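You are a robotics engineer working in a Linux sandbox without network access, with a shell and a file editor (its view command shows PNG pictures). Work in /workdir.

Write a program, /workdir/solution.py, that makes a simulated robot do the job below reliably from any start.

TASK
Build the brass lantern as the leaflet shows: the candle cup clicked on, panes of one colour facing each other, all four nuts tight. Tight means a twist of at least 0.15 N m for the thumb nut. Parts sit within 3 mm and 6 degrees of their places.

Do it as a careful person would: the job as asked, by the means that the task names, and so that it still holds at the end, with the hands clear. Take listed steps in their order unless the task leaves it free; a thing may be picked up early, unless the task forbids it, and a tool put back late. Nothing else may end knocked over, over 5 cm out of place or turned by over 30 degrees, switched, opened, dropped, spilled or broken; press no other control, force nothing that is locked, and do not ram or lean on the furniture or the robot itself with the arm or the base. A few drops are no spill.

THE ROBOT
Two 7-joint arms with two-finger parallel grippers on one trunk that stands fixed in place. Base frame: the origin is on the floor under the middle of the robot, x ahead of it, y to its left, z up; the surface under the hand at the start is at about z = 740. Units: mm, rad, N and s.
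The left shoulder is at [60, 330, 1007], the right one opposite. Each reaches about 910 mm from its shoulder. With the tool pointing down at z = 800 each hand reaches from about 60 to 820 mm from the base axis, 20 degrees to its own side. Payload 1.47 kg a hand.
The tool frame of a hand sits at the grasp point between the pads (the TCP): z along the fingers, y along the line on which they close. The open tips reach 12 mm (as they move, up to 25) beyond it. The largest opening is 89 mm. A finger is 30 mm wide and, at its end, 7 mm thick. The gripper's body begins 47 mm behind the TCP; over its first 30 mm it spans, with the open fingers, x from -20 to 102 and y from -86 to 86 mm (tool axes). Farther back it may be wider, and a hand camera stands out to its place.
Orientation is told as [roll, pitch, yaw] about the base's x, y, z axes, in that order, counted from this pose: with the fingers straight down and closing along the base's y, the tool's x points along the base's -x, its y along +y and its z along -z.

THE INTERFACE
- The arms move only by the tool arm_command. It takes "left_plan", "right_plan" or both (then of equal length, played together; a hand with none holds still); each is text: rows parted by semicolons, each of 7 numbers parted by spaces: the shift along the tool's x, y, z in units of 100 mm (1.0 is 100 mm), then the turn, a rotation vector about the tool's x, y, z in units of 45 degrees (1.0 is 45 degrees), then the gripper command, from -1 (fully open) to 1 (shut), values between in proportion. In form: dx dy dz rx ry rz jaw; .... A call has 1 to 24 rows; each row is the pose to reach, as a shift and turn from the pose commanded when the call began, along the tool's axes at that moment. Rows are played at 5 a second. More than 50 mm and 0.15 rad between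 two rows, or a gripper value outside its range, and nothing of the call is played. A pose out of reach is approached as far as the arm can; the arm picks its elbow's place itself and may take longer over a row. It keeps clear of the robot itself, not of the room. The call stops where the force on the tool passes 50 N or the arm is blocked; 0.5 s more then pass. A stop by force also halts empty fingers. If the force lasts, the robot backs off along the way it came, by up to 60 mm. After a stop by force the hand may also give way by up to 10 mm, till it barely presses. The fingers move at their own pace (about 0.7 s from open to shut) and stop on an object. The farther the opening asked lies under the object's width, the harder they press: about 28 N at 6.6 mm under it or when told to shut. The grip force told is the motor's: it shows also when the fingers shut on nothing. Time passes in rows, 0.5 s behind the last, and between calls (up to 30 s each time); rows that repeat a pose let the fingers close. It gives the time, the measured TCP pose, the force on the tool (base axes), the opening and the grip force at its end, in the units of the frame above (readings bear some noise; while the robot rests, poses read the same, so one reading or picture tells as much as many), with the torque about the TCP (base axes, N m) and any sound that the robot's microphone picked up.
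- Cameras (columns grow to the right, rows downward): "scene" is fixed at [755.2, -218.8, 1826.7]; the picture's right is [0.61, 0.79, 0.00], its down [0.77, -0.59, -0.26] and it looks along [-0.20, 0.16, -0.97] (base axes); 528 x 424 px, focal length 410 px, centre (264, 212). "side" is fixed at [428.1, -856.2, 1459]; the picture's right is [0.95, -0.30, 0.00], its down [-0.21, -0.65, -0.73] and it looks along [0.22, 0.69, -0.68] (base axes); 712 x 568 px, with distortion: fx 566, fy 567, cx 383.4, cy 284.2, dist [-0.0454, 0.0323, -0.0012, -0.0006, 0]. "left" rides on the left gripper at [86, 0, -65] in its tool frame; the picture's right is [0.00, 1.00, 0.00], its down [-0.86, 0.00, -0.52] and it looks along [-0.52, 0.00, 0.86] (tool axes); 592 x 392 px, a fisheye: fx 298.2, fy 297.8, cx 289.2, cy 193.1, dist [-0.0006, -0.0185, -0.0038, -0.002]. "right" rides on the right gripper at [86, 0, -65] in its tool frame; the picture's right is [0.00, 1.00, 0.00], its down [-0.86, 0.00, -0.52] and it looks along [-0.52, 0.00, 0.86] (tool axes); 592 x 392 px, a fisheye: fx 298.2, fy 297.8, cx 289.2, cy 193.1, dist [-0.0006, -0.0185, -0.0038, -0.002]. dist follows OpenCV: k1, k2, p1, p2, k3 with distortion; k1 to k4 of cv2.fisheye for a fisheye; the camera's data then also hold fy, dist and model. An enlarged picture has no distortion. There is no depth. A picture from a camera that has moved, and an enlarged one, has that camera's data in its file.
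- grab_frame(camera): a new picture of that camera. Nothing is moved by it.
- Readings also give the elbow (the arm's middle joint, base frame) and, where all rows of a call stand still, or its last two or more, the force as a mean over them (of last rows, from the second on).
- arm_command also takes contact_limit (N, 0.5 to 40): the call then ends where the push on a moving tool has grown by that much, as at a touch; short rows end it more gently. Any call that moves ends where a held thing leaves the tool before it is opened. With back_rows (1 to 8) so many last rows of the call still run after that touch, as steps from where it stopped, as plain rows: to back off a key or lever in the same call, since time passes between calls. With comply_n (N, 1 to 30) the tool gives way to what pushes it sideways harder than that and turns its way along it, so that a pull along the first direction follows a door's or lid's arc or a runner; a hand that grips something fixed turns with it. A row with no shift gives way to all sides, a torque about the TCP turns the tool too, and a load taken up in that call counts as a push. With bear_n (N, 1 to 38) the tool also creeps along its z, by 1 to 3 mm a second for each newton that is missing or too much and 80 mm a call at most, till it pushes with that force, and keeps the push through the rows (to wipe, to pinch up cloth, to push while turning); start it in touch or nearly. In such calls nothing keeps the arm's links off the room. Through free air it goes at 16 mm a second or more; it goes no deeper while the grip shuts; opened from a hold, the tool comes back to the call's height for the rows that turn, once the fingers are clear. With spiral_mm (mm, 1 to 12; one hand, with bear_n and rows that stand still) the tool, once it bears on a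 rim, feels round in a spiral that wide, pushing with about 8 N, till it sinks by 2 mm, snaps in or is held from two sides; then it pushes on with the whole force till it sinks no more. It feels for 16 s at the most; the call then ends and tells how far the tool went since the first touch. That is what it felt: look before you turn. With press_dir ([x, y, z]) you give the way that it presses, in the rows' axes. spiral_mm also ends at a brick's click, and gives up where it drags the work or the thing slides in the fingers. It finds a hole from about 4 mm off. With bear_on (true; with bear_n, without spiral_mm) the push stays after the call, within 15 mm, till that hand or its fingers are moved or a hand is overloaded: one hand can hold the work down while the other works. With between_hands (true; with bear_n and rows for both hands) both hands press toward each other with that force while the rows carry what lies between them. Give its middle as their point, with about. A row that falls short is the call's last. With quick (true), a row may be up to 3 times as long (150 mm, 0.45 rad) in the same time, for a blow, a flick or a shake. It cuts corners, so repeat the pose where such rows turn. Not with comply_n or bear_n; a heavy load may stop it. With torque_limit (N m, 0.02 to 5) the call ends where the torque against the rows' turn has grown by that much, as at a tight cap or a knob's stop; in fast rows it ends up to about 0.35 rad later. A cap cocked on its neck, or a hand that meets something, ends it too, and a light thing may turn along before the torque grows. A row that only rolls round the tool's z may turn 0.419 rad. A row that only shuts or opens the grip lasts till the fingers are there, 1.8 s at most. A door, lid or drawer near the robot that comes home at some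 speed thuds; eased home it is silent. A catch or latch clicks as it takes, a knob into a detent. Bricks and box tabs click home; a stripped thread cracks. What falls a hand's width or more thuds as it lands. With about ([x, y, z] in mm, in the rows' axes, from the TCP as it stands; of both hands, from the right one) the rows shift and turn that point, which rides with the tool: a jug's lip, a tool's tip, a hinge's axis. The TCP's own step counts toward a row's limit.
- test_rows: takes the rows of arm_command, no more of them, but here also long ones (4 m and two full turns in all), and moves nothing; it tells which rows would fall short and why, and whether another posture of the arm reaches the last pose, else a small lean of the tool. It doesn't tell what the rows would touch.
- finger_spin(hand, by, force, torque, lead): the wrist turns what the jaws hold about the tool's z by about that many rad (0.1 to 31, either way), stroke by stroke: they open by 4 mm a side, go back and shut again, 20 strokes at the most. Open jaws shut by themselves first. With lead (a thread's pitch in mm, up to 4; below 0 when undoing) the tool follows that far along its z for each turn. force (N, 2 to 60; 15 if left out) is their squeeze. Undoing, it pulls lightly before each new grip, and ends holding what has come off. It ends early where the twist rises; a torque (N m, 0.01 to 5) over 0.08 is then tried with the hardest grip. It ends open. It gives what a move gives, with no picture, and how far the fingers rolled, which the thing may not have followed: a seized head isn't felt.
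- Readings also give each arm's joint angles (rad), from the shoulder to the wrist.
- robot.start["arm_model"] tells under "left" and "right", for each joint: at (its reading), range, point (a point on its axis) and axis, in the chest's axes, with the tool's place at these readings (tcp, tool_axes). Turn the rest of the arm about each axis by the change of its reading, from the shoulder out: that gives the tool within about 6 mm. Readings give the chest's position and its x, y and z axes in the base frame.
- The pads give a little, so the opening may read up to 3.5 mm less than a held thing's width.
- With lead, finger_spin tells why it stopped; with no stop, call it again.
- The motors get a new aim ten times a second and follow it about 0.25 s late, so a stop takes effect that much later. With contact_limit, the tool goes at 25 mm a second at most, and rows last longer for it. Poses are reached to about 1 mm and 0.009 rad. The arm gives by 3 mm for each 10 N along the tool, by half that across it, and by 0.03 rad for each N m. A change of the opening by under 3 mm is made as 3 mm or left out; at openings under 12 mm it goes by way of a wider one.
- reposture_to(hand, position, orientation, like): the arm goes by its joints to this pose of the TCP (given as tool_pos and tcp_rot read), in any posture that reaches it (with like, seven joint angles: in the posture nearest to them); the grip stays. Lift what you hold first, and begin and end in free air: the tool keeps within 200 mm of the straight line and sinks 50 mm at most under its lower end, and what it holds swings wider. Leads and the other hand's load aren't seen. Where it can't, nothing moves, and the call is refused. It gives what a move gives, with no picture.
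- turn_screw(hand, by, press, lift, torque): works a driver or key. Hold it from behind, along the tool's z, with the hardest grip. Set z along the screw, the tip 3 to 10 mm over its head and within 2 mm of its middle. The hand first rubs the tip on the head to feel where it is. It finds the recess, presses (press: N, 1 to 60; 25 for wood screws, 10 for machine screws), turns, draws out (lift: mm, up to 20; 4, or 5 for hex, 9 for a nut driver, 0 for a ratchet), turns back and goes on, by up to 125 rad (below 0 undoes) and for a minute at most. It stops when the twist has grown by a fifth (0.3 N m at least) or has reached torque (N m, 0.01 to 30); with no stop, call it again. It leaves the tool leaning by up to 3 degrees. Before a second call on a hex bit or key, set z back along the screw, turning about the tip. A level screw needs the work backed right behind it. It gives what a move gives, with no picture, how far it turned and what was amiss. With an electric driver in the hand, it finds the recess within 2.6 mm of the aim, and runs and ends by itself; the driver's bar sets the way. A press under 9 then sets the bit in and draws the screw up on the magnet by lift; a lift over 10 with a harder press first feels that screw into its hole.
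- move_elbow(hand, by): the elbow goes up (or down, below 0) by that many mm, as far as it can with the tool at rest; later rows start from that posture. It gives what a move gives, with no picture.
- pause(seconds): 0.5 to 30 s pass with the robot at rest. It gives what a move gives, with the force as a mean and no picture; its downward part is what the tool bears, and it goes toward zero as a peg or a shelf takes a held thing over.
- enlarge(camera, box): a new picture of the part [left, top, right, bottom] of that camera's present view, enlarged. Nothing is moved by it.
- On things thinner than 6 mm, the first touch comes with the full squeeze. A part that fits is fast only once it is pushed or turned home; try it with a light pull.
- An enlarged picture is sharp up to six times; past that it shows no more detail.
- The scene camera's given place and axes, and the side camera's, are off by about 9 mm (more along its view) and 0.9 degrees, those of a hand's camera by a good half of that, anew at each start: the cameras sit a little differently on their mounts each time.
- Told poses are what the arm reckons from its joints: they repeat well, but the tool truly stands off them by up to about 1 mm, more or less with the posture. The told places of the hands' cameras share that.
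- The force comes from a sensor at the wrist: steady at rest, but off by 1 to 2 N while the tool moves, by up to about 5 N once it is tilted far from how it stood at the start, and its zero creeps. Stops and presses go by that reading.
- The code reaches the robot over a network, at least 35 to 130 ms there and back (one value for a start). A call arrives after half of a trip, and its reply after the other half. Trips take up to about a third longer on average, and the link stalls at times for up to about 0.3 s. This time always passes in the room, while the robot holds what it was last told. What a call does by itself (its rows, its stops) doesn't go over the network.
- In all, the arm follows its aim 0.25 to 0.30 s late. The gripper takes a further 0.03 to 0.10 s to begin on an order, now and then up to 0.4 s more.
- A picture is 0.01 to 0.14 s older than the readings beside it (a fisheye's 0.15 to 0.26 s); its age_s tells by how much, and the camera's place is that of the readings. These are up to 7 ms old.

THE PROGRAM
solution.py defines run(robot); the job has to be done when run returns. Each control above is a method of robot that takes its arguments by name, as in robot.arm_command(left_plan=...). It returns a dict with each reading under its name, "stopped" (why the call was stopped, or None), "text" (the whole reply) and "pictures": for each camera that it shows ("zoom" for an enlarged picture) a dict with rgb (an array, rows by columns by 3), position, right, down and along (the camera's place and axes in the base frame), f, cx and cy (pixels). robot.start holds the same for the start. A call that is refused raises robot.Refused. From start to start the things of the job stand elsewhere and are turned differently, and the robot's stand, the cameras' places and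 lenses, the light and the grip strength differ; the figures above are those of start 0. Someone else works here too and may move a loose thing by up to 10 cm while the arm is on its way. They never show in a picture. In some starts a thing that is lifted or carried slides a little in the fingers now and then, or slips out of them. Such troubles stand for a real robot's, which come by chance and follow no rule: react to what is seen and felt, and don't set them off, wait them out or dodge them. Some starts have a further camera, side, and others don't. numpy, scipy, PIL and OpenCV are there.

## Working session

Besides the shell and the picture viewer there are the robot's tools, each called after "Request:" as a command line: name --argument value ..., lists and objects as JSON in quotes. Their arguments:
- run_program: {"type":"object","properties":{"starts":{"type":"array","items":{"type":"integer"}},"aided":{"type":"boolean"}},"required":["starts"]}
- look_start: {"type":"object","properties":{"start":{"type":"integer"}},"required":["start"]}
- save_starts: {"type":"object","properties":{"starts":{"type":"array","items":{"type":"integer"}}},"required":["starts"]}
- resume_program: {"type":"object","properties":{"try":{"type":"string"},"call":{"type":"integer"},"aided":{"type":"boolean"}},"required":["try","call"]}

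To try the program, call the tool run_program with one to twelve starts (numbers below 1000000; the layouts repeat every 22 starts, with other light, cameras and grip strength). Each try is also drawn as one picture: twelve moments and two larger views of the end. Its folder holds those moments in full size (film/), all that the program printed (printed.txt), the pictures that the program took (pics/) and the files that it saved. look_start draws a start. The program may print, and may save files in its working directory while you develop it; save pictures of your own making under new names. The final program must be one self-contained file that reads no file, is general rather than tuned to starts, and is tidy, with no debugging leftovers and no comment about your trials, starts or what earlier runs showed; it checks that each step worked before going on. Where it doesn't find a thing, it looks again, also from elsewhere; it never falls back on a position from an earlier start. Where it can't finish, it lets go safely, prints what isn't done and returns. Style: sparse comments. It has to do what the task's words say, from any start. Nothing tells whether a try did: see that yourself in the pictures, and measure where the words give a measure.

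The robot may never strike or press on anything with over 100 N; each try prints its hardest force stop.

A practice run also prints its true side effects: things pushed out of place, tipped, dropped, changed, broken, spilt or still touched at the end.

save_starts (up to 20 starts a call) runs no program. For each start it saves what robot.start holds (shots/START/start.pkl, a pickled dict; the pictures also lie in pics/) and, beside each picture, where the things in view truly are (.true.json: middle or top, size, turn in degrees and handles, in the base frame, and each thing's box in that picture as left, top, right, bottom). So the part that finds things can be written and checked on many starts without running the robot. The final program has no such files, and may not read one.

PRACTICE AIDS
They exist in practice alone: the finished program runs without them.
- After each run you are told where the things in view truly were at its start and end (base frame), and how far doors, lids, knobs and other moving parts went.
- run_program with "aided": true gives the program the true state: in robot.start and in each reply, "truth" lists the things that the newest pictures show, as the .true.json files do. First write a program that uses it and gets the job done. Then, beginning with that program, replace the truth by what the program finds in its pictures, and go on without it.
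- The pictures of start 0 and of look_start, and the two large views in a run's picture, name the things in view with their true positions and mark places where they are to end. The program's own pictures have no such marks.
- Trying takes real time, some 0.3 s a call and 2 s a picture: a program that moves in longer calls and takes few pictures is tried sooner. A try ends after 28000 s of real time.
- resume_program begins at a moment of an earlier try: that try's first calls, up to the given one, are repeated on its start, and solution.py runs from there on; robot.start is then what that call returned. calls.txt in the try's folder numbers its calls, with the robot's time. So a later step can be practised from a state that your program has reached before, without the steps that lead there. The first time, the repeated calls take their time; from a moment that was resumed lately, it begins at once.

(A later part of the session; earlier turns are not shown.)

```bash
cd /workdir; head -c 29000 src/h_job.py
```

```text
# ---------------------------------------------------------------- the job

# The height over the table of each part's underside where it meets the lantern, and where it ends.
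HEIGHTS = {
    "cup": (33, FLOOR_Z), "candle": (51, 36), "post": (ROD_TOP_Z, FLOOR_Z), "panel": (POST_TOP_Z, FLOOR_Z),
    "pane": (POST_TOP_Z, FLOOR_Z + 36), "roof": (ROD_TOP_Z, POST_TOP_Z), "nut": (ROD_TOP_Z, ROOF_TOP_Z),
}
OVER_RODS = ROD_TOP_Z + 14
SIDES = [turn(Z, k * np.pi / 2) @ shift(y=50) for k in range(4)]
Step = namedtuple("Step", "kind colour place")
STEPS = ([Step("cup", "brass", np.eye(4)), Step("candle", "white", np.eye(4))]
         + [Step("post", "dark", shift(*rod)) for rod in RODS]
         + [Step("panel", "brass", side) for side in SIDES]
         + [Step("pane", colour, side) for colour, side in zip(("blue", "orange") * 2, SIDES)]
         + [Step("roof", "brass", np.eye(4))]
         + [Step("nut", "brass", shift(*rod)) for rod in RODS])
NUDGES = [(0, 0), (0, 0), (1.3, 0), (-1.3, 0), (0, 1.3), (0, -1.3)]
PITCH, TWIST = 1.0, 0.3
# With a safe grip on a panel the hand would meet the candle. So it slides this far alone, or its pane pushes it home.
PANEL_GAP = 8


def seats_of(step):
    return alike(step.kind, shift(z=HEIGHTS[step.kind][1]) @ step.place)


def fills(part, step):
    return part.kind == step.kind and part.seat is not None and norm((part.seat - step.place)[:2, 3]) < 1


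class Builder:
    def __init__(self, robot):
        self.robot, self.readings = robot, dict(robot.start)
        self.hands = [Hand(robot, name, self.readings) for name in ("left", "right")]
        self.parts, self.refuted, self.tries, self.misses = [], [], 0, 0
        self.outline = self.places = self.margins = self.site = None

    def loose(self, kind, colour=None):
        return [part for part in self.parts
                if part.kind == kind and part.seat is None and colour in (None, part.colour)]

    @property
    def foot(self):
        return self.loose("foot")[0]

    @property
    def built(self):
        return [part for part in self.parts if part.seat is not None]

    @property
    def undone(self):
        return [step for step in STEPS if not any(part.home and fills(part, step) for part in self.built)]

    @property
    def due(self):
        """The steps of the leaflet's first unfinished stage; their order is free."""
        undone = self.undone
        return [step for step in undone if step.kind == undone[0].kind]

    @property
    def slots(self):
        return [rack.pose @ shift(x, y, BOARD - TABLE) @ turn(Z, np.pi / 2) for rack in self.loose("rack") for x, y in HOLDERS]

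    @property
    def carrier(self):
        return next((hand for hand in self.hands if hand.load), None)

    def other(self, hand):
        return self.hands[hand is self.hands[0]]

    def besides(self, *parts):
        return [part for part in self.parts if part not in parts]

    # ------------------------------------------------------------ moving about

    def room(self, hand, T):
        others = self.besides(hand.load)
        gap = clearance(gripper_shape(round(max(hand.width, hand.opening))), T, others)
        return min(gap, clearance(hand.load.shape, T @ hand.in_hand, others)) if hand.load else gap

    def lifted(self, hand, T, level):
        """The pose raised till nothing of the hand or its load is under the level."""
        points = [apply(T, gripper_shape(round(hand.opening)).corners)]
        if hand.load:
            points.append(apply(T @ hand.in_hand, hand.load.shape.corners))
        return hand.within_reach(shift(z=max(level - np.vstack(points)[:, 2].min(), 0)) @ T)

    def on_own_side(self, hand, T):
        beyond = (self.foot.pose[1, 3] - apply(T, [(0, 0, 0), (0, 0, -247)])[:, 1]) * hand.side
        return beyond.max() < 90

    def park(self, hand):
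        if hand.role != "parked":
            self.travel(hand, tool_pose((350, 440 * hand.side, 1020), 0.5 * hand.side), "parked")

    def travel(self, hand, goal, role="working"):
        """Only one hand works over the table at a time."""
        other = self.other(hand)
        if role == "working" and not (other.role == "watching" and self.on_own_side(hand, goal)):
            self.park(other)
        hand.role = role
        if hand.wound(role == "working"):
            high = self.lifted(hand, hand.aim, 1000)
            if high[2, 3] > hand.aim[2, 3] + 10:
                self.check(hand, hand.move(high))
            self.check(hand, hand.unwind())
        self.check(hand, hand.move(*self.route(hand, goal), still=2))

    def route(self, hand, goal):
        """Poses that lead to the goal clear of all that is known. A load is carried no higher than it need be."""
        poses, heights = [hand.aim, *hand.path([goal], 35, 0.11)], []
        for T in poses:
            if hand.load and T is not poses[0] and T is not poses[-1]:
                T = shift(z=min(hand.aim[2, 3], goal[2, 3]) - T[2, 3]) @ T
            for level in range(800 if self.parts else 920, 1000, 20):
                high = self.lifted(hand, T, level)
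                if self.room(hand, high) > 13:
                    break
            heights.append(high[2, 3])
        heights = np.minimum(np.maximum.accumulate(heights), np.maximum.accumulate(heights[::-1])[::-1])
        poses = [hand.within_reach(shift(z=height - T[2, 3]) @ T) for T, height in zip(poses, maximum_filter1d(heights, 3))]
        return [T for T in poses if min(norm(T - hand.aim), norm(T - goal)) > 0.05] + [goal]

    def check(self, hand, stopped=None):
        part = hand.load
        if part:
            if stopped:
                hand.grip(0)
            part.pose = hand.pose @ hand.in_hand
            if hand.opening < 0.3 * hand.grasp.width:
                hand.load = None
                raise Mishap(f"the {part.kind} slipped out of the fingers", part)
        if stopped:
            raise Mishap(f"the {hand.name} hand was stopped: {stopped}")

    def feel(self, hand, goal, slow=(0,), force=4):
        """A straight move that ends at a touch; it goes slowly round the given distances from its end.

        Tells how far short of the goal the touch was."""
        way = goal[:3, 3] - hand.aim[:3, 3]
        left, poses = norm(way), []
        while left > 0 or not poses:
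            ahead = min([left - mark - 5 for mark in slow if left > mark - 4] + [40])
            left = max(left - max(ahead, 2.5), 0)
            poses.append(frame(goal[:3, 3] - unit(way) * left, goal[:3, :3]))
        hand.play(poses[:24], contact_limit=force)
        self.check(hand)
        return (goal[:3, 3] - hand.pose[:3, 3]) @ unit(way)

    def sink(self, hand, level, slow, force):
        return self.feel(hand, shift(z=level - hand.aim[2, 3]) @ hand.aim, slow, force)

    def withdraw(self, hand):
        """Straight up, till the hand and its load are clear of the lantern and of what else is near."""
        near = [part.corners[:, 2].max() for part in self.besides(hand.load)
                if norm((part.middle - hand.aim[:3, 3])[:2]) < part.shape.radius + 20]
        goal = self.lifted(hand, hand.aim, max(near + [BOARD + 20]) + 14)
        if norm(goal - hand.aim) > 1:
            self.check(hand, hand.move(goal, stride=20 if hand.load else 30, still=2))

    # ------------------------------------------------------------ looking

    def look_from(self, hand, T):
        for _ in range(10):
            T = hand.within_reach(T)
            if not self.parts or self.room(hand, T) > 25:
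                break
            T = shift(z=20) @ T
        self.travel(hand, T)
        return hand.picture()

    def tour(self, hand, turned=0):
        return [self.look_from(hand, viewpoint(at, swing + turned, raised)) for at, swing, raised in VIEWPOINTS[hand.name]]

    def look_round(self, point):
        hand = self.carrier or min(self.hands, key=lambda hand: norm(point - hand.shoulder) - 80 * (hand.role == "working"))
        hand.width = hand.width if hand.load else WIDEST
        bearing = hand.bearing(frame(point)) / DEG
        return [self.look_from(hand, viewpoint(point, bearing + swing, raised, 270))
                for swing, raised in ((-100, 5), (-35, 15), (35, 15), (100, 5))]

    def lacking(self, kind, colour):
        return STOCK[kind, colour] - sum((part.kind, part.colour) == (kind, colour) for part in self.parts)

    def missing(self):
        return [Part(*sort) for sort in STOCK if self.lacking(*sort)]

    def take_stock(self):
        views = []
        for hand in self.hands:
            own = self.tour(hand)
            hand.mount = calibrate(own, hand.lens)
            for view in own:
                view.pose = view.told @ hand.mount
            hand.table = table_colour(own)
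            for view in own:
                view.table = hand.table
            views += own
        survey = Survey(views, WORK_AREA)
        self.outline = survey.table_outline()
        self.register(survey)
        self.places, self.margins = survey.table_top(self.outline, self.parts)
        self.search(views)

    def register(self, survey, after_mishap=False):
        """Forgets the loose parts that the survey doesn't show in their places, and finds the missing ones."""
        for part in self.besides(self.carrier and self.carrier.load, *self.built):
            views = survey.showing(part.middle, 420)
            if len(views) < 2:
                continue
            if part.kind == "foot":
                self.find_lantern(survey)
            elif part.kind in LOOKALIKES or not self.refit(part, views, (2.5, 1.5, 1), 0.3):
                self.parts.remove(part)
        rivals = []
        for sample in self.missing():
            count = self.lacking(sample.kind, sample.colour)
            found = survey.find(sample, count + 2 * (sample.kind in LOOKALIKES), self.parts, self.outline)
            if after_mishap and sample.kind in HEIGHTS:
                found += survey.tumbled(sample, found, self.parts, self.outline)
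                found += self.on_lantern(sample, survey.showing(self.foot.middle))
            if sample.kind in LOOKALIKES:
                rivals += found
            else:
                self.admit(found)
        self.admit(rivals)

    def on_lantern(self, sample, views):
        """Brass parts in a seat or lying on the foot or the roof, where their colour doesn't give them away."""
        if sample.colour != "brass" or len(views) < 3:
            return []
        base = self.foot.pose @ shift(z=ROOF_TOP_Z if sample.kind == "nut" else FLOOR_Z)
        fits = [sample.at(base @ shift(*0.6 * rod) @ pose).fit(views, self.parts, (11, 11, 0.5, 1, 1, 4)).search(3)
                for rod in RODS for pose in rests(sample)]
        fits = [sample.at(fit.pose).fit(views, self.parts, (2, 2, 1, 3, 3, 4)).search(1.5, 400).refine()
                for fit in sorted(fits, key=lambda fit: -fit.score)[:10]]
        fits += [self.seat_fit(sample, seats_of(step)[0], views) for step in self.due if step.kind == sample.kind]
        found = [sample.at(fit.pose) for fit in fits]
        for part, fit in zip(found, fits):
            part.score, part.propped = fit.score + 0.15, True
        return [part for part in found if part.score > 0.5]

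    def admit(self, found):
        """Takes in the surest of the parts found; a sighting that a closer look has refuted counts for less."""
        for part in found:
            part.score -= 0.12 * sum(old.kind == part.kind and norm(old.pose - part.pose) < 8 for old in self.refuted)
        for part in sorted(found, key=lambda part: -part.score):
            if part.score > 0.1 and self.lacking(part.kind, part.colour) and not any(overlap(part, old) for old in self.parts):
                slot = self.slot_of(part)
                part.pose = part.pose if slot is None else slot
                self.parts.append(part)
                if part.propped:
                    self.note_seat(part)

    def note_seat(self, part):
        """A part may have fallen into a place of its own."""
        entry, height = HEIGHTS[part.kind]
        for step, pose in product(self.due, part.twins):
            seat = min(seats_of(step), key=lambda seat: norm(rotvec(inv(self.foot.pose @ seat) @ pose)))
            offset = inv(self.foot.pose @ seat) @ pose
            if (step[:2] == (part.kind, part.colour) and norm(offset[:2, 3]) < 3 and norm(rotvec(offset)) < 0.2
                    and offset[2, 3] < entry - height - 3):
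                self.seat(part, seat, pose)

    def seat(self, part, seat, pose):
        rise = (pose - self.foot.pose @ seat)[2, 3]
        part.seat, part.rise = seat, rise * (rise > 2.5 + PANEL_GAP * (part.kind == "panel"))
        part.pose = self.foot.pose @ shift(z=part.rise) @ seat

    def seat_fit(self, part, seat, views):
        """The best fit of the part in the seat, at any height."""
        entry, height = HEIGHTS[part.kind]
        fits = [part.at(self.foot.pose @ shift(z=rise) @ seat).fit(views, self.besides(part), (0.5, 0.5, 1.5, 0.3, 0.3, 1))
                for rise in np.arange(0, entry - height - 2, 4)]
        if fits[0].search(1, 200).refine().score > 0.45 and part.kind != "nut":
            return fits[0]
        return max([fits[0]] + [fit.search(1, 200).refine() for fit in fits[1:]], key=lambda fit: fit.score)

    def seen_in(self, part, seat, views):
        """Whether the views show the part in the seat; notes how far down it is."""
        fit = self.seat_fit(part, seat, views)
        if fit.score > 0.25:
            self.seat(part, seat, fit.pose)
        return fit.score > 0.25

    def slot_of(self, part):
        for slot in self.slots if part.kind in SHEETS and not part.propped else ():
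            offset = inv(slot) @ part.pose
            if norm(offset[:3, 3]) < 9 and abs(offset[0, 0]) > 0.98 and offset[2, 2] > 0.97:
                return slot @ turn(Z, np.pi * (offset[0, 0] < 0))
        return None

    def search(self, views):
        """Looks over the whole table again, from other places, while parts are missing."""
        for turned in (25, -25):
            if self.missing() and not self.carrier:
                views = views[-11:] + [view for hand in self.hands for view in self.tour(hand, turned)]
                self.register(Survey(views, WORK_AREA), bool(self.loose("foot")))

    def refit(self, part, views, reaches, least):
        """Corrects a loose part's pose, if the views show it near there."""
        slot, others = self.slot_of(part), self.besides(part)
        if slot is not None:
            seen = part.at(slot).fit(views, others, (1, 0.4, 0.4, 4, 0.3, 0.3), slot @ shift(z=7))
            seen.search(reaches[0]).refine(reaches[1:])
        elif part.propped:
            seen = part.fit(views, others, (2, 2, 1.5, 2, 2, 2)).search(reaches[0]).refine(reaches[1:])
        else:
            rolled = [part.at(frame(part.middle) @ pose) for pose in rests(part)] if part.kind == "nut" else []
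            seen = likeliest([part.at(part.pose), *rolled], views, others, reaches)
        if seen.score > least:
            part.pose = seen.pose
        return seen.score > least

    def sight_rack(self, view, slot):
        """Measures the rack's place near a slot; tells by how much it was off."""
        rack = self.loose("rack")[0]
        fit = rack.fit([view], self.parts, (2, 2, 0.3, 0.05, 0.05, 0.5), frame(slot[:3, 3])).search(1.5).refine()
        if fit.score < 0.25:
            raise Mishap("the rack is not where it was", rack)
        change, rack.pose = fit.pose @ inv(rack.pose), fit.pose
        return change

    def sight(self, hand, part):
        """Brings a part's pose up to date from a close picture."""
        if part.seat is not None:
            return self.sight_lantern(hand.picture(self.foot.corners))
        slot = self.slot_of(part)
        view = hand.picture(part.corners, 22 if slot is None else 45)
        if slot is not None:
            part.pose = self.sight_rack(view, slot) @ slot
        if not self.refit(part, [view], (2, 1.3, 0.8, 0.5), 0.4 if slot is None else 0.25):
            self.refuted.append(part.at(part.pose))
            raise Mishap(f"the {part.kind} is not where it was", part)
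        if part.kind == "candle" and self.wick_sign(view, part.flipped) > self.wick_sign(view, part.pose):
            part.pose = part.flipped

    def wick_sign(self, view, pose):
        """Over 0 if the view shows a wick on a candle in that pose, under 0 if it shows that there is none."""
        fit = Part("wick", "white", pose).fit([view], self.parts, (0.5, 0.5, 0.5, 0, 0, 0)).search(0.6, 400)
        return sum(e.agreement(0.1).sum() - 0.2 * len(e.index) for e, _ in fit.edges(100))

    def sight_thread(self, hand, seat):
        """The roof has play on the rods, so a nut is aimed by its own rod."""
        rod = Part("thread", "brass", self.foot.pose @ shift(*seat[:2, 3]))
        fit = rod.fit([hand.picture(rod.corners, 25)], self.parts, (1.2, 1.2, 0.3, 0, 0, 0)).search(1).refine()
        if fit.score > 0.25:
            self.foot.pose = fit.pose @ shift(*-seat[:2, 3])

    @property
    def lantern(self):
        shape = merged([(self.foot.shape, np.eye(4))] + [(part.shape, shift(z=part.rise) @ part.seat) for part in self.built])
        return Part("lantern", "brass", upright(self.foot.pose, 100), shape)

    def lantern_in(self, views):
        """The foot's pose as the views show it, with all that is on it."""
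        fit = self.lantern.fit(views, self.besides(self.foot, *self.built), (2.5, 2.5, 1.2, 0.3, 0.3, 1.5))
        if fit.search(2).refine().score < 0.3:
            raise Mishap("the lantern is not where it was", self.foot)
        return fit.pose

    def sight_lantern(self, *views):
        self.foot.pose = self.lantern_in(views)
        for part in self.built:
            part.pose = self.foot.pose @ shift(z=part.rise) @ part.seat

    def find_lantern(self, survey):
        try:
            self.sight_lantern(*survey.showing(self.foot.middle))
        except Mishap:
            for found in survey.find(self.lantern, 1, self.besides(self.foot, *self.built), self.outline):
                turned = heading(found.pose[:3, 0]) - heading(self.foot.pose[:3, 0])
                self.foot.pose = found.pose @ turn(Z, wrap(turned, np.pi / 2) - turned)
                self.sight_lantern(*survey.showing(self.foot.middle))

    def tied(self, view):
        """The view, shifted so that it shows the lantern where another view did."""
        view.pose = self.foot.pose @ inv(self.lantern_in([view])) @ view.pose
        return view

    def sight_load(self, views, hand):
        """Measures how the part lies in the fingers."""
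        part, tool = hand.load, views[0].tool
        part.pose = tool @ hand.in_hand
        near, far = (part.fit(views, self.built, spread, tool @ shift(z=12)).search(spread[0]).search(1.5).refine()
                     for spread in ((1.5, 0.15, 3, 0.3, 1.5, 0.4), (5, 0.2, 8, 0.5, 6, 0.6)))
        fit = far if far.score > near.score + 0.05 else near
        if fit.score < 0.2:
            raise Mishap(f"the {part.kind} is not seen in the fingers")
        part.pose, hand.grasp = fit.pose, hand.grasp._replace(pose=inv(fit.pose) @ tool)

    def second_view(self, hand, points):
        """The other hand's view of the lantern, from across the first hand's line of sight."""
        other = self.other(hand)
        poses = lookouts(other, self.foot.pose)
        along = abs(unit(((poses @ LENS)[:, :3, 3] - self.foot.middle) * [1, 1, 0]) @ hand.aim[:3, 0])
        away = norm(poses[:, :3, 3] - other.aim[:3, 3], axis=1)
        spines = [apply(T, np.outer(np.arange(0, 301, 50), -Z)) for T in (hand.aim, *poses)]
        apart = np.array([cdist(spines[0], spine).min() for spine in spines[1:]])
        best = (other.strain(poses) + 2 * np.maximum(along - 0.75, 0) + np.minimum(away, 30) / 200
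                + np.maximum(240 - apart, 0) / 40).argmin()
        if away[best] > 20:
            self.travel(other, poses[best], "watching")
        view = other.picture(points)
        view.fingers.append((gripper_shape(round(hand.opening)), hand.pose))
        return view

    # ------------------------------------------------------------ picking and placing

    def easiest(self, part, targets, rises, **wishes):
        """The (hand, grasp, target) that takes the part to one of the targets most easily, or None."""
        ways, first = [], part.pose
        for hand, part.pose in [(self.carrier, first)] if self.carrier else product(self.hands, part.twins):
            way = plan(hand, part, targets, rises, self.parts, tries=self.tries, **wishes)
            if way:
                ways.append((way[0] + 0.1 * (hand.role != "working"), part.pose, (hand, *way[1:])))
        _, part.pose, way = min(ways, key=lambda way: way[0], default=(0, first, None))
        return way

    def take(self, part, choose):
        """Grips the part by the grasp that choose gives; tells the hand and the part's target."""
        hand, grasp, target = choose()
        if hand.load:
            return hand, target
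        for _ in range(3):
            hand.width = grasp.opening
            self.travel(hand, part.gripped @ grasp.pose @ shift(z=-HOVER))
            self.sight(hand, part)
            goal = part.gripped @ grasp.pose
            change = inv(hand.aim) @ goal @ shift(z=-HOVER)
            if norm(change[:3, 3]) < 12 and norm(rotvec(change)) < 0.17 and approach_room(grasp.opening, goal, self.parts) > 1.5:
                break
            hand, grasp, target = choose()
        else:
            raise Mishap(f"the {part.kind}'s pose is unclear", part)
        self.check(hand, hand.move(goal @ shift(z=-40)))
        if self.feel(hand, goal, (0, 20)) > 4:
            hand.move(goal @ shift(z=-HOVER))
            raise Mishap(f"the fingers met something beside the {part.kind}", part)
        if part.kind in SHEETS and grasp.width > 5:
            grasp = self.reach_round_edges(hand, part, grasp)
        if not max(0.55 * grasp.width, grasp.width - 3.5) < hand.grip(0) < grasp.width + 1.8:
            hand.grip(grasp.opening)
            hand.move(goal @ shift(z=-HOVER))
            raise Mishap(f"the fingers missed the {part.kind}", part)
        hand.load, part.seat, part.propped = part, None, False
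        hand.grasp = Grasp(grasp.pose, hand.opening, released(grasp.width, grasp.opening))
        return hand, target

    def reach_round_edges(self, hand, part, grasp):
        """Feels for what a flat sheet lies on, so that the fingertips just skim it as they shut."""
        growth = shift(z=tip_depth(grasp.width) - tip_depth(grasp.opening))
        inward = part.pose[:3, 1] * np.sign(part.pose[:3, 1] @ hand.aim[:3, 2])
        self.feel(hand, frame(7 * inward) @ hand.aim @ growth, (0, 8), 3)
        hand.move(frame(-0.2 * inward) @ hand.pose @ inv(growth))
        return grasp._replace(pose=inv(part.pose) @ hand.pose)

    def lift(self, hand):
        if hand.load.corners[:, 2].min() < BOARD + LIFT - 10:
            self.check(hand, hand.move(shift(z=LIFT) @ hand.aim, stride=15, still=0))

    def let_go(self, hand):
        self.check(hand)
        hand.load = None
        hand.grip(hand.grasp.opening)
        self.withdraw(hand)

    def free_room(self, part, heights):
        """How far each place on the table is from the other parts that stand higher than it."""
        points = np.vstack([apply(other.pose, other.shape.hull) for other in self.besides(part)])
        room = np.zeros(len(heights))
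        for height in np.unique(heights):
            tree = cKDTree(points[points[:, 2] > height + 5, :2])
            room[heights == height] = tree.query(self.places[heights == height, :2])[0]
        return room

    def discomfort(self, part, hands):
        """How badly each place on the table suits the part, and whether it is flat, free and in reach."""
        heights = ground(self.places, self.parts)
        size = part.shape.radius + 10
        flat = np.all([ground(self.places + step, self.parts) == heights for step in polygon(size, 0, 8)], 0)
        track = np.linspace(self.foot.pose[:2, 3], self.site, 8)
        room = np.minimum(self.free_room(part, heights), cKDTree(track).query(self.places[:, :2])[0] - 95)
        far = np.min([norm((self.places - hand.shoulder)[:, :2], axis=1) for hand in hands], 0)
        cost = (2 * np.maximum(abs(far - 590) - 50, 0) + norm(self.places - part.middle, axis=1) / 4
                + 3 * np.maximum(size + 50 - room, 0) + 5 * np.maximum(size + 35 - self.margins, 0))
        return cost, flat & (room > min(size, 50)) & (self.margins > min(size, 50)) & (far < 690)

    def spots(self, part, hands):
        """A few places from which one of the hands can take the part."""
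        cost, usable = self.discomfort(part, hands)
        found = []
        while len(found) < 5 and usable.any():
            place = self.places[usable][cost[usable].argmin()]
            found.append(np.r_[place[:2], ground([place], self.parts)])
            usable &= norm(self.places - place, axis=1) > 40
        return found

    def ready(self, part, pose, hands):
        """Whether a hand could reach in over the end of the lying part, as it must to stand it up."""
        axis = pose[:3, 0 if part.kind in SHEETS else 2]
        place = apply(pose, part.shape.middle if part.kind in SHEETS else HOLDS[part.kind][0].place[:3, 3])
        picks = [tool_pose(place + 25 * Z, heading(axis) + flip, 50 * DEG * np.cross(Z, axis)) for flip in (0, np.pi)]
        opening = 88 if part.kind in SHEETS else 40
        return any(min(hand.strain(T) for hand in hands) < 1.5 and clearance(gripper_shape(opening), T, self.besides(part)) > 8
                   for T in picks)

    def havens(self, part, hands):
        """Groups of poses, with their costs, in which the part can be left for one of the hands; the best first."""
        spots = list(enumerate(self.spots(part, hands)))
        if part.kind in SHEETS:
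            others = [other for other in self.besides(part) if other.kind not in TRAYS]
            slots = [(slot, min(norm(slot[:3, 3] - hand.shoulder) for hand in hands) / 200) for slot in self.slots
                     if clearance(SHAPES["pane"], shift(z=14) @ slot, others) > 6]
            yield [(pose, cost) for slot, cost in slots for pose in alike(part.kind, slot)]
            yield [(slot @ turn(Z, face) @ shift(z=44) @ turn(Y, end * np.pi / 2) @ frame(-part.shape.middle), cost)
                   for slot, cost in slots for face in (0, np.pi) for end in (1, -1)]
        else:
            yield [(frame(spot) @ resting(part, 0, yaw), 0.1 * rank) for rank, spot in spots for yaw in range(0, 360, 15)]
        lying = [(frame(spot) @ resting(part, 90, yaw), 0.1 * rank) for rank, spot in spots for yaw in range(0, 360, 20)]
        lying = [(pose, cost + 2 * (not self.ready(part, pose, hands))) for pose, cost in lying]
        for drop in (0, 6):
            yield [(shift(z=drop) @ pose @ turn(Z, roll), cost) for pose, cost in lying for roll in (0, np.pi)]

    def set_aside(self, part, hands):
        def choose():
            for group in filter(None, self.havens(part, hands)):
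                targets, extra = zip(*group)
                way = self.easiest(part, targets, (28,), extra=extra)
                if way:
                    return way
            raise NoWay(f"the {part.kind} can't be gripped", part)

        hand, target = self.take(part, choose)
        self.lift(hand)
        self.travel(hand, shift(z=28) @ target @ hand.grasp.pose)
        view = hand.picture(np.vstack([part.corners, part.at(target).corners]), 20)
        self.sight_load([view], hand)
        slotted = part.kind in SHEETS and abs(target[2, 1]) < 0.5
        if slotted:
            target = frame(self.nudge(hand)) @ self.sight_rack(view, target) @ target
        self.check(hand, hand.move(shift(z=20) @ target @ hand.grasp.pose))
        if self.sink(hand, hand.aim[2, 3] - 24, (4, 18), 4 + 3 * slotted) > 11:
            self.misses += 1
            raise Mishap(f"the {part.kind} met something on its way down")
        self.let_go(hand)
        part.propped, self.misses = slotted and target[2, 2] < 0.5, 0

    def shove(self, part):
        """Pushes a part that the fingers can't get round towards the open."""
        costs, tree = self.discomfort(part, self.hands)[0], cKDTree(self.places[:, :2])
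        options = []
        for hand, first, step, strain in pushes(self.hands, part, self.parts):
            place = tree.query((part.middle + step)[:2])[1]
            if self.margins[place] > 45:
                options.append((strain + costs[place] / 40 + 0.3 * self.tries * RANDOM.random(), hand, first, step))
        if not options:
            raise Mishap(f"the {part.kind} can't be gripped or pushed", part)
        _, hand, first, step = min(options, key=lambda option: option[0])
        hand.width = 0
        self.travel(hand, shift(z=40) @ first)
        i
```

```bash
cd /workdir; tail -c +29001 src/h_job.py
```

```text
f self.feel(hand, first, (0, 15), 3) < 6:
            hand.move(frame(step + 6 * unit(step) + 0.3 * Z) @ hand.aim, stride=8, contact_limit=8)
        self.withdraw(hand)
        raise Mishap(f"the {part.kind} had to be pushed free", part)

    def nudge(self, hand):
        """A small level shift, another one after each miss."""
        return hand.aim[:3, :2] @ NUDGES[self.misses % len(NUDGES)] * [1, 1, 0]

    # ------------------------------------------------------------ building

    def secure_nuts(self):
        """Moves the nuts that lie on the brink of the board, from where they could roll off the table."""
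        self.put_down()
        for nut in sorted(self.loose("nut"), key=lambda nut: nut.middle[0]):
            under = ground(nut.middle + polygon(14, 0, 8), self.parts)
            if np.ptp(under) > 0 and nut.middle[2] > TABLE + 17 and nut.pose[2, 2] < 0.95:
                with suppress(NoWay):
                    self.set_aside(nut, self.hands)

    def choose_site(self):
        """The place for the foot that both arms reach best."""
        far = np.max([norm((self.places - hand.shoulder)[:, :2], axis=1) for hand in self.hands], 0)
        room = self.free_room(self.foot, self.places[:, 2]) * (ground(self.places, self.parts) == TABLE)
        cost = far + 10 * np.maximum(82 - self.margins, 0) + 12 * np.maximum(110 - room, 0)
        self.site = self.places[cost.argmin(), :2]

    def fetch_foot(self):
        """Slides the foot to its site by a rod."""
        foot = self.foot
        for _ in range(4):
            way = np.r_[self.site - foot.pose[:2, 3], 0]
            if norm(way) < 15:
                return
            rod = max(RODS, key=lambda rod: foot.pose[:3, :2] @ rod @ way)
            lead = foot.pose[:3, :2] @ rod
            angle = wrap(heading(lead) - heading(way))
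            swung = 2 * np.arctan(np.tan(angle / 2) * np.exp(-norm(way) / 200)) - angle
            pull = frame(way + rot(Z * swung) @ lead - lead)
            options = []
            for hand, quarter, pitch in product(self.hands, range(4), (0, 10, 20, 30)):
                grasp = tool_pose((*rod, 124), quarter * np.pi / 2) @ turn(Y, pitch * DEG) @ shift(z=-12)
                T = foot.pose @ grasp
                cost = sum(hand.strain(P) for P in (T, T @ shift(z=-80), pull @ T)) + 0.1 * (hand.role != "working")
                options.append((cost, hand, grasp))
            _, hand, grasp = min(options, key=lambda option: option[0])
            hand.width = 30
            self.travel(hand, foot.pose @ grasp @ shift(z=-75))
            self.sight_lantern(hand.picture(foot.corners))
            self.check(hand, hand.move(foot.pose @ grasp @ shift(z=-55)))
            if self.feel(hand, foot.pose @ grasp, ()) > 4 or not 5 < hand.grip(0) < 9:
                raise Mishap("the fingers missed the rod", foot)
            stopped = hand.move(shift(z=1) @ pull @ hand.aim, stride=14)
            hand.grip(30)
            pivot = hand.pose @ inv(grasp) @ shift(*rod, 124)
            self.check(hand, hand.move(hand.aim @ shift(z=-75), still=2))
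            view = hand.picture()
            guesses = [foot.at(shift(*pivot[:2, 3], TABLE) @ turn(Z, heading(foot.pose[:3, 0]) + extra * DEG) @ shift(*-rod))
                       for extra in range(-50, 51, 4)]
            foot.pose = likeliest(guesses, [view], self.besides(foot), (3, 2, 1)).pose
            self.sight_lantern(view)
            self.check(hand, stopped)

    def height_over(self, part, seat):
        """How far over the seat the part is; infinite if it isn't in line with it."""
        offset = inv(self.foot.pose @ seat) @ part.pose
        return offset[2, 3] if norm(offset[:2, 3]) < 3 and offset[2, 2] > 0.99 else np.inf

    def measure(self, hand):
        """Measures the lantern and the load over it, from two sides."""
        part = hand.load
        points = np.vstack([part.corners, self.foot.corners])
        own, second = hand.picture(points, 12), self.second_view(hand, points)
        if part.kind == "roof":
            # The roof hides the lantern from its own hand, so it is the roof that ties the views together.
            self.sight_load([own], hand)
            seen = part.fit([second], self.built, (2, 2, 2, 0.3, 0.3, 0.3)).search(2).refine().pose
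            second.pose = part.pose @ inv(seen) @ second.pose
            self.sight_lantern(own, second)
        else:
            self.sight_lantern(own)
            self.sight_load([own, self.tied(second)], hand)

    def line_up(self, hand, seat, depth):
        """Brings the load to just over the mouth of its seat."""
        def over(rise):
            return self.foot.pose @ shift(z=rise) @ seat @ hand.grasp.pose

        self.travel(hand, over(OVER_RODS - seat[2, 3]))
        self.measure(hand)
        if seat[2, 3] + depth < POST_TOP_Z:
            self.check(hand, hand.move(over(OVER_RODS - seat[2, 3]), still=0))
            self.check(hand, hand.move(over(depth + 14), contact_limit=4, still=2))
            self.sight_lantern(hand.picture(self.foot.corners[self.foot.corners[:, 2] < TABLE + 40], 12))
        elif hand.load.kind == "nut":
            self.sight_thread(hand, seat)
        self.check(hand, hand.move(frame(self.nudge(hand)) @ over(depth + 7), stride=20))

    def thread(self, hand, seat, depth):
        """Starts a sheet into its grooves. A corner that catches turns it almost unfelt, so it is looked at."""
        self.sink(hand, hand.aim[2, 3] - 18, (4, 11), 7)
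        self.measure(hand)
        corners = apply(inv(self.foot.pose @ seat) @ hand.load.pose, [(-42.5, 0, 0), (42.5, 0, 0)])
        if corners[:, 2].max() > depth - 3 or np.ptp(corners[:, 2]) > 5 or self.height_over(hand.load, seat) > depth:
            self.misses += 1
            raise Mishap(f"the {hand.load.kind} didn't enter its grooves")

    def lower(self, hand, seat, depth, gap):
        """Lowers the load into its seat, whose mouth is depth over it, or to the gap over it."""
        home, kind = hand.pose[2, 3] - (hand.load.pose - self.foot.pose @ seat)[2, 3], hand.load.kind
        first = gap or {"nut": 5, "candle": 2}.get(kind, 4)
        for _ in range(4):
            short = first + self.sink(hand, home + first, (depth - first,), 20 if kind == "candle" else 12)
            if not first + 3 < short < depth - 4 or kind == "nut":
                break
            hand.move(frame(0.15 * hand.read("force") * [1, 1, 0] + 2 * Z) @ hand.aim, still=0)
        if short > depth - 4:
            self.misses += 1
            raise Mishap(f"the {kind} didn't go in")
        if not gap and short < 6:
            self.sink(hand, home - 5, (0, 8), 5)

    def click_on(self, hand):
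        for force in (30, 38):
            hand.play([shift(z=-2 * k) @ hand.aim for k in range(1, 16)], contact_limit=force)
            if "snap" in self.readings["text"] or self.feel(hand, shift(z=7) @ hand.aim, (0, 5), 3) > 2:
                return
        raise Mishap("the cup didn't click on")

    def screw_down(self, hand, seat):
        lowest = (self.foot.pose @ seat)[2, 3] + 34
        hand.load, hand.width = None, hand.grasp.opening
        for _ in range(7):
            if hand.aim[2, 3] < lowest and hand.opening > hand.grasp.width + 4:
                self.check(hand, hand.move(shift(z=lowest + 2 - hand.aim[2, 3]) @ hand.aim))
            if "twist" in (hand.act("finger_spin", by=16, lead=PITCH, torque=TWIST)["stopped"] or ""):
                return True
        return False

    def confirm(self, hand, part, seat):
        """Looks whether the part is in its seat, and how far down."""
        points = np.vstack([part.corners, self.foot.corners])
        views = [] if part.kind == "roof" else [hand.picture(points, 12)]
        return self.seen_in(part, seat, [self.tied(view) for view in views + [self.second_view(hand, points)]])

    def candidates(self):
        """The parts that could go in next, the most urgent first."""
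        begun = [part for part in self.built if not part.home]
        if self.carrier or begun:
            return [self.carrier.load] if self.carrier else begun
        wanted = {step[:2] for step in self.due}
        if not any(self.loose(*sort) for sort in wanted):
            self.search([])
        return sorted((part for sort in wanted for part in self.loose(*sort)),
                      key=lambda part: (not part.propped, min(norm(part.middle - hand.shoulder) for hand in self.hands)))

    def fetch(self, part, seats, gap):
        """Takes the part by a grasp that lets it go into its seat, after setting it down another way if need be."""
        def choose():
            base = self.foot.pose @ shift(z=gap)
            way = self.easiest(part, [base @ seat for seat in seats], (OVER_RODS - seats[0][2, 3] - gap,),
                               allowed=from_above if part.kind == "nut" else lambda poses: poses[:, 2, 2] < -0.7)
            if not way:
                raise NoWay(f"the {part.kind} can't be taken to its place", part)
            return way[0], way[1], inv(base) @ way[2]

        for _ in range(3):
            try:
                return self.take(part, choose)
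            except NoWay:
                if part.seat is not None:
                    raise
                top = self.foot.pose @ tool_pose((*seats[0][:2, 3], OVER_RODS + 2 * part.shape.middle[2] + 10), 0)
                hands = sorted(self.hands, key=lambda hand: -hand.posture(top)[0])
                self.set_aside(part, hands if hands[1].posture(top)[0] > 15 else hands[:1])
        return self.take(part, choose)

    def put_in(self, part, seats):
        """Takes the part into its seat as far as one grasp allows; tells whether it is home."""
        kind, depth = part.kind, HEIGHTS[part.kind][0] - seats[0][2, 3]
        begun = part.seat is not None
        gap = PANEL_GAP * (kind == "panel")
        hand, seat = self.fetch(part, [part.seat] if begun else seats, gap)
        if not begun:
            self.lift(hand)
            self.line_up(hand, seat, depth)
            if kind in SHEETS:
                self.thread(hand, seat, depth)
        self.lower(hand, seat, depth, gap)
        if kind == "cup":
            self.click_on(hand)
        part.fast = kind != "nut" or self.screw_down(hand, seat)
        self.let_go(hand)
        if not self.confirm(hand, part, seat):
            raise Mishap(f"the {kind} is not in its place", part)
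        return part.home

    def fit_next(self):
        parts = self.candidates()
        for part in parts:
            step = next(step for step in self.due if step.colour == part.colour and (part.seat is None or fills(part, step)))
            try:
                if not any(self.put_in(part, seats_of(step)) for _ in range(2)):
                    raise Mishap(f"the {part.kind} is not home")
                return
            except NoWay:
                if self.carrier or part.seat is not None:
                    raise
        if not parts:
            raise Mishap(f"no {self.due[0].kind} is to be found")
        self.shove(parts[self.tries % len(parts)])

    def recover(self, mishap):
        for hand in sorted(self.hands, key=lambda hand: hand.role == "working"):
            if hand.role == "watching" and self.tries > 2:
                self.park(hand)
            if hand.role == "working":
                if not hand.load and hand.width == 0:
                    hand.grip(hand.grasp.opening if hand.grasp else 30)
                self.withdraw(hand)
        part = mishap.part
        if part:
            views = self.look_round(part.middle)
            if part.kind in HEIGHTS and part in self.besides(self.carrier and self.carrier.load):
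                if part.seat is None or not self.seen_in(part, part.seat, views):
                    self.parts.remove(part)
            self.register(Survey(views, WORK_AREA), True)
            if self.lacking(part.kind, part.colour):
                self.search(views)

    def persist(self, step, *arguments):
        """Does the step, and tries again after each mishap."""
        trouble, self.misses = None, 0
        for self.tries in range(14):
            try:
                if trouble:
                    self.recover(trouble)
                return step(*arguments)
            except Mishap as mishap:
                trouble = mishap
        raise trouble

    def build(self):
        self.take_stock()
        if not self.loose("foot"):
            raise Mishap("the foot is not to be found")
        self.choose_site()
        self.persist(self.secure_nuts)
        self.persist(self.fetch_foot)
        while self.undone:
            self.persist(self.fit_next)

    def put_down(self):
        if self.carrier:
            self.set_aside(self.carrier.load, self.hands)

    def stand_clear(self):
        for hand in sorted(self.hands, key=lambda hand: hand.role != "working"):
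            self.park(hand)


def from_above(poses):
    return (poses[:, 2, 2] < -0.998) & (poses[:, 2, 3] > 31) & (abs(poses[:, :2, 3]).max(1) < 2.5)


def run(robot):
    builder = Builder(robot)
    for stage in (builder.build, lambda: builder.persist(builder.put_down), lambda: builder.persist(builder.stand_clear)):
        try:
            stage()
        except (Mishap, robot.Refused) as trouble:
            print(f"Gave up: {trouble}.")
    left = [step.kind for step in builder.undone]
    print(f"Not fitted: {', '.join(left)}." if left else "The lantern is built.")
```

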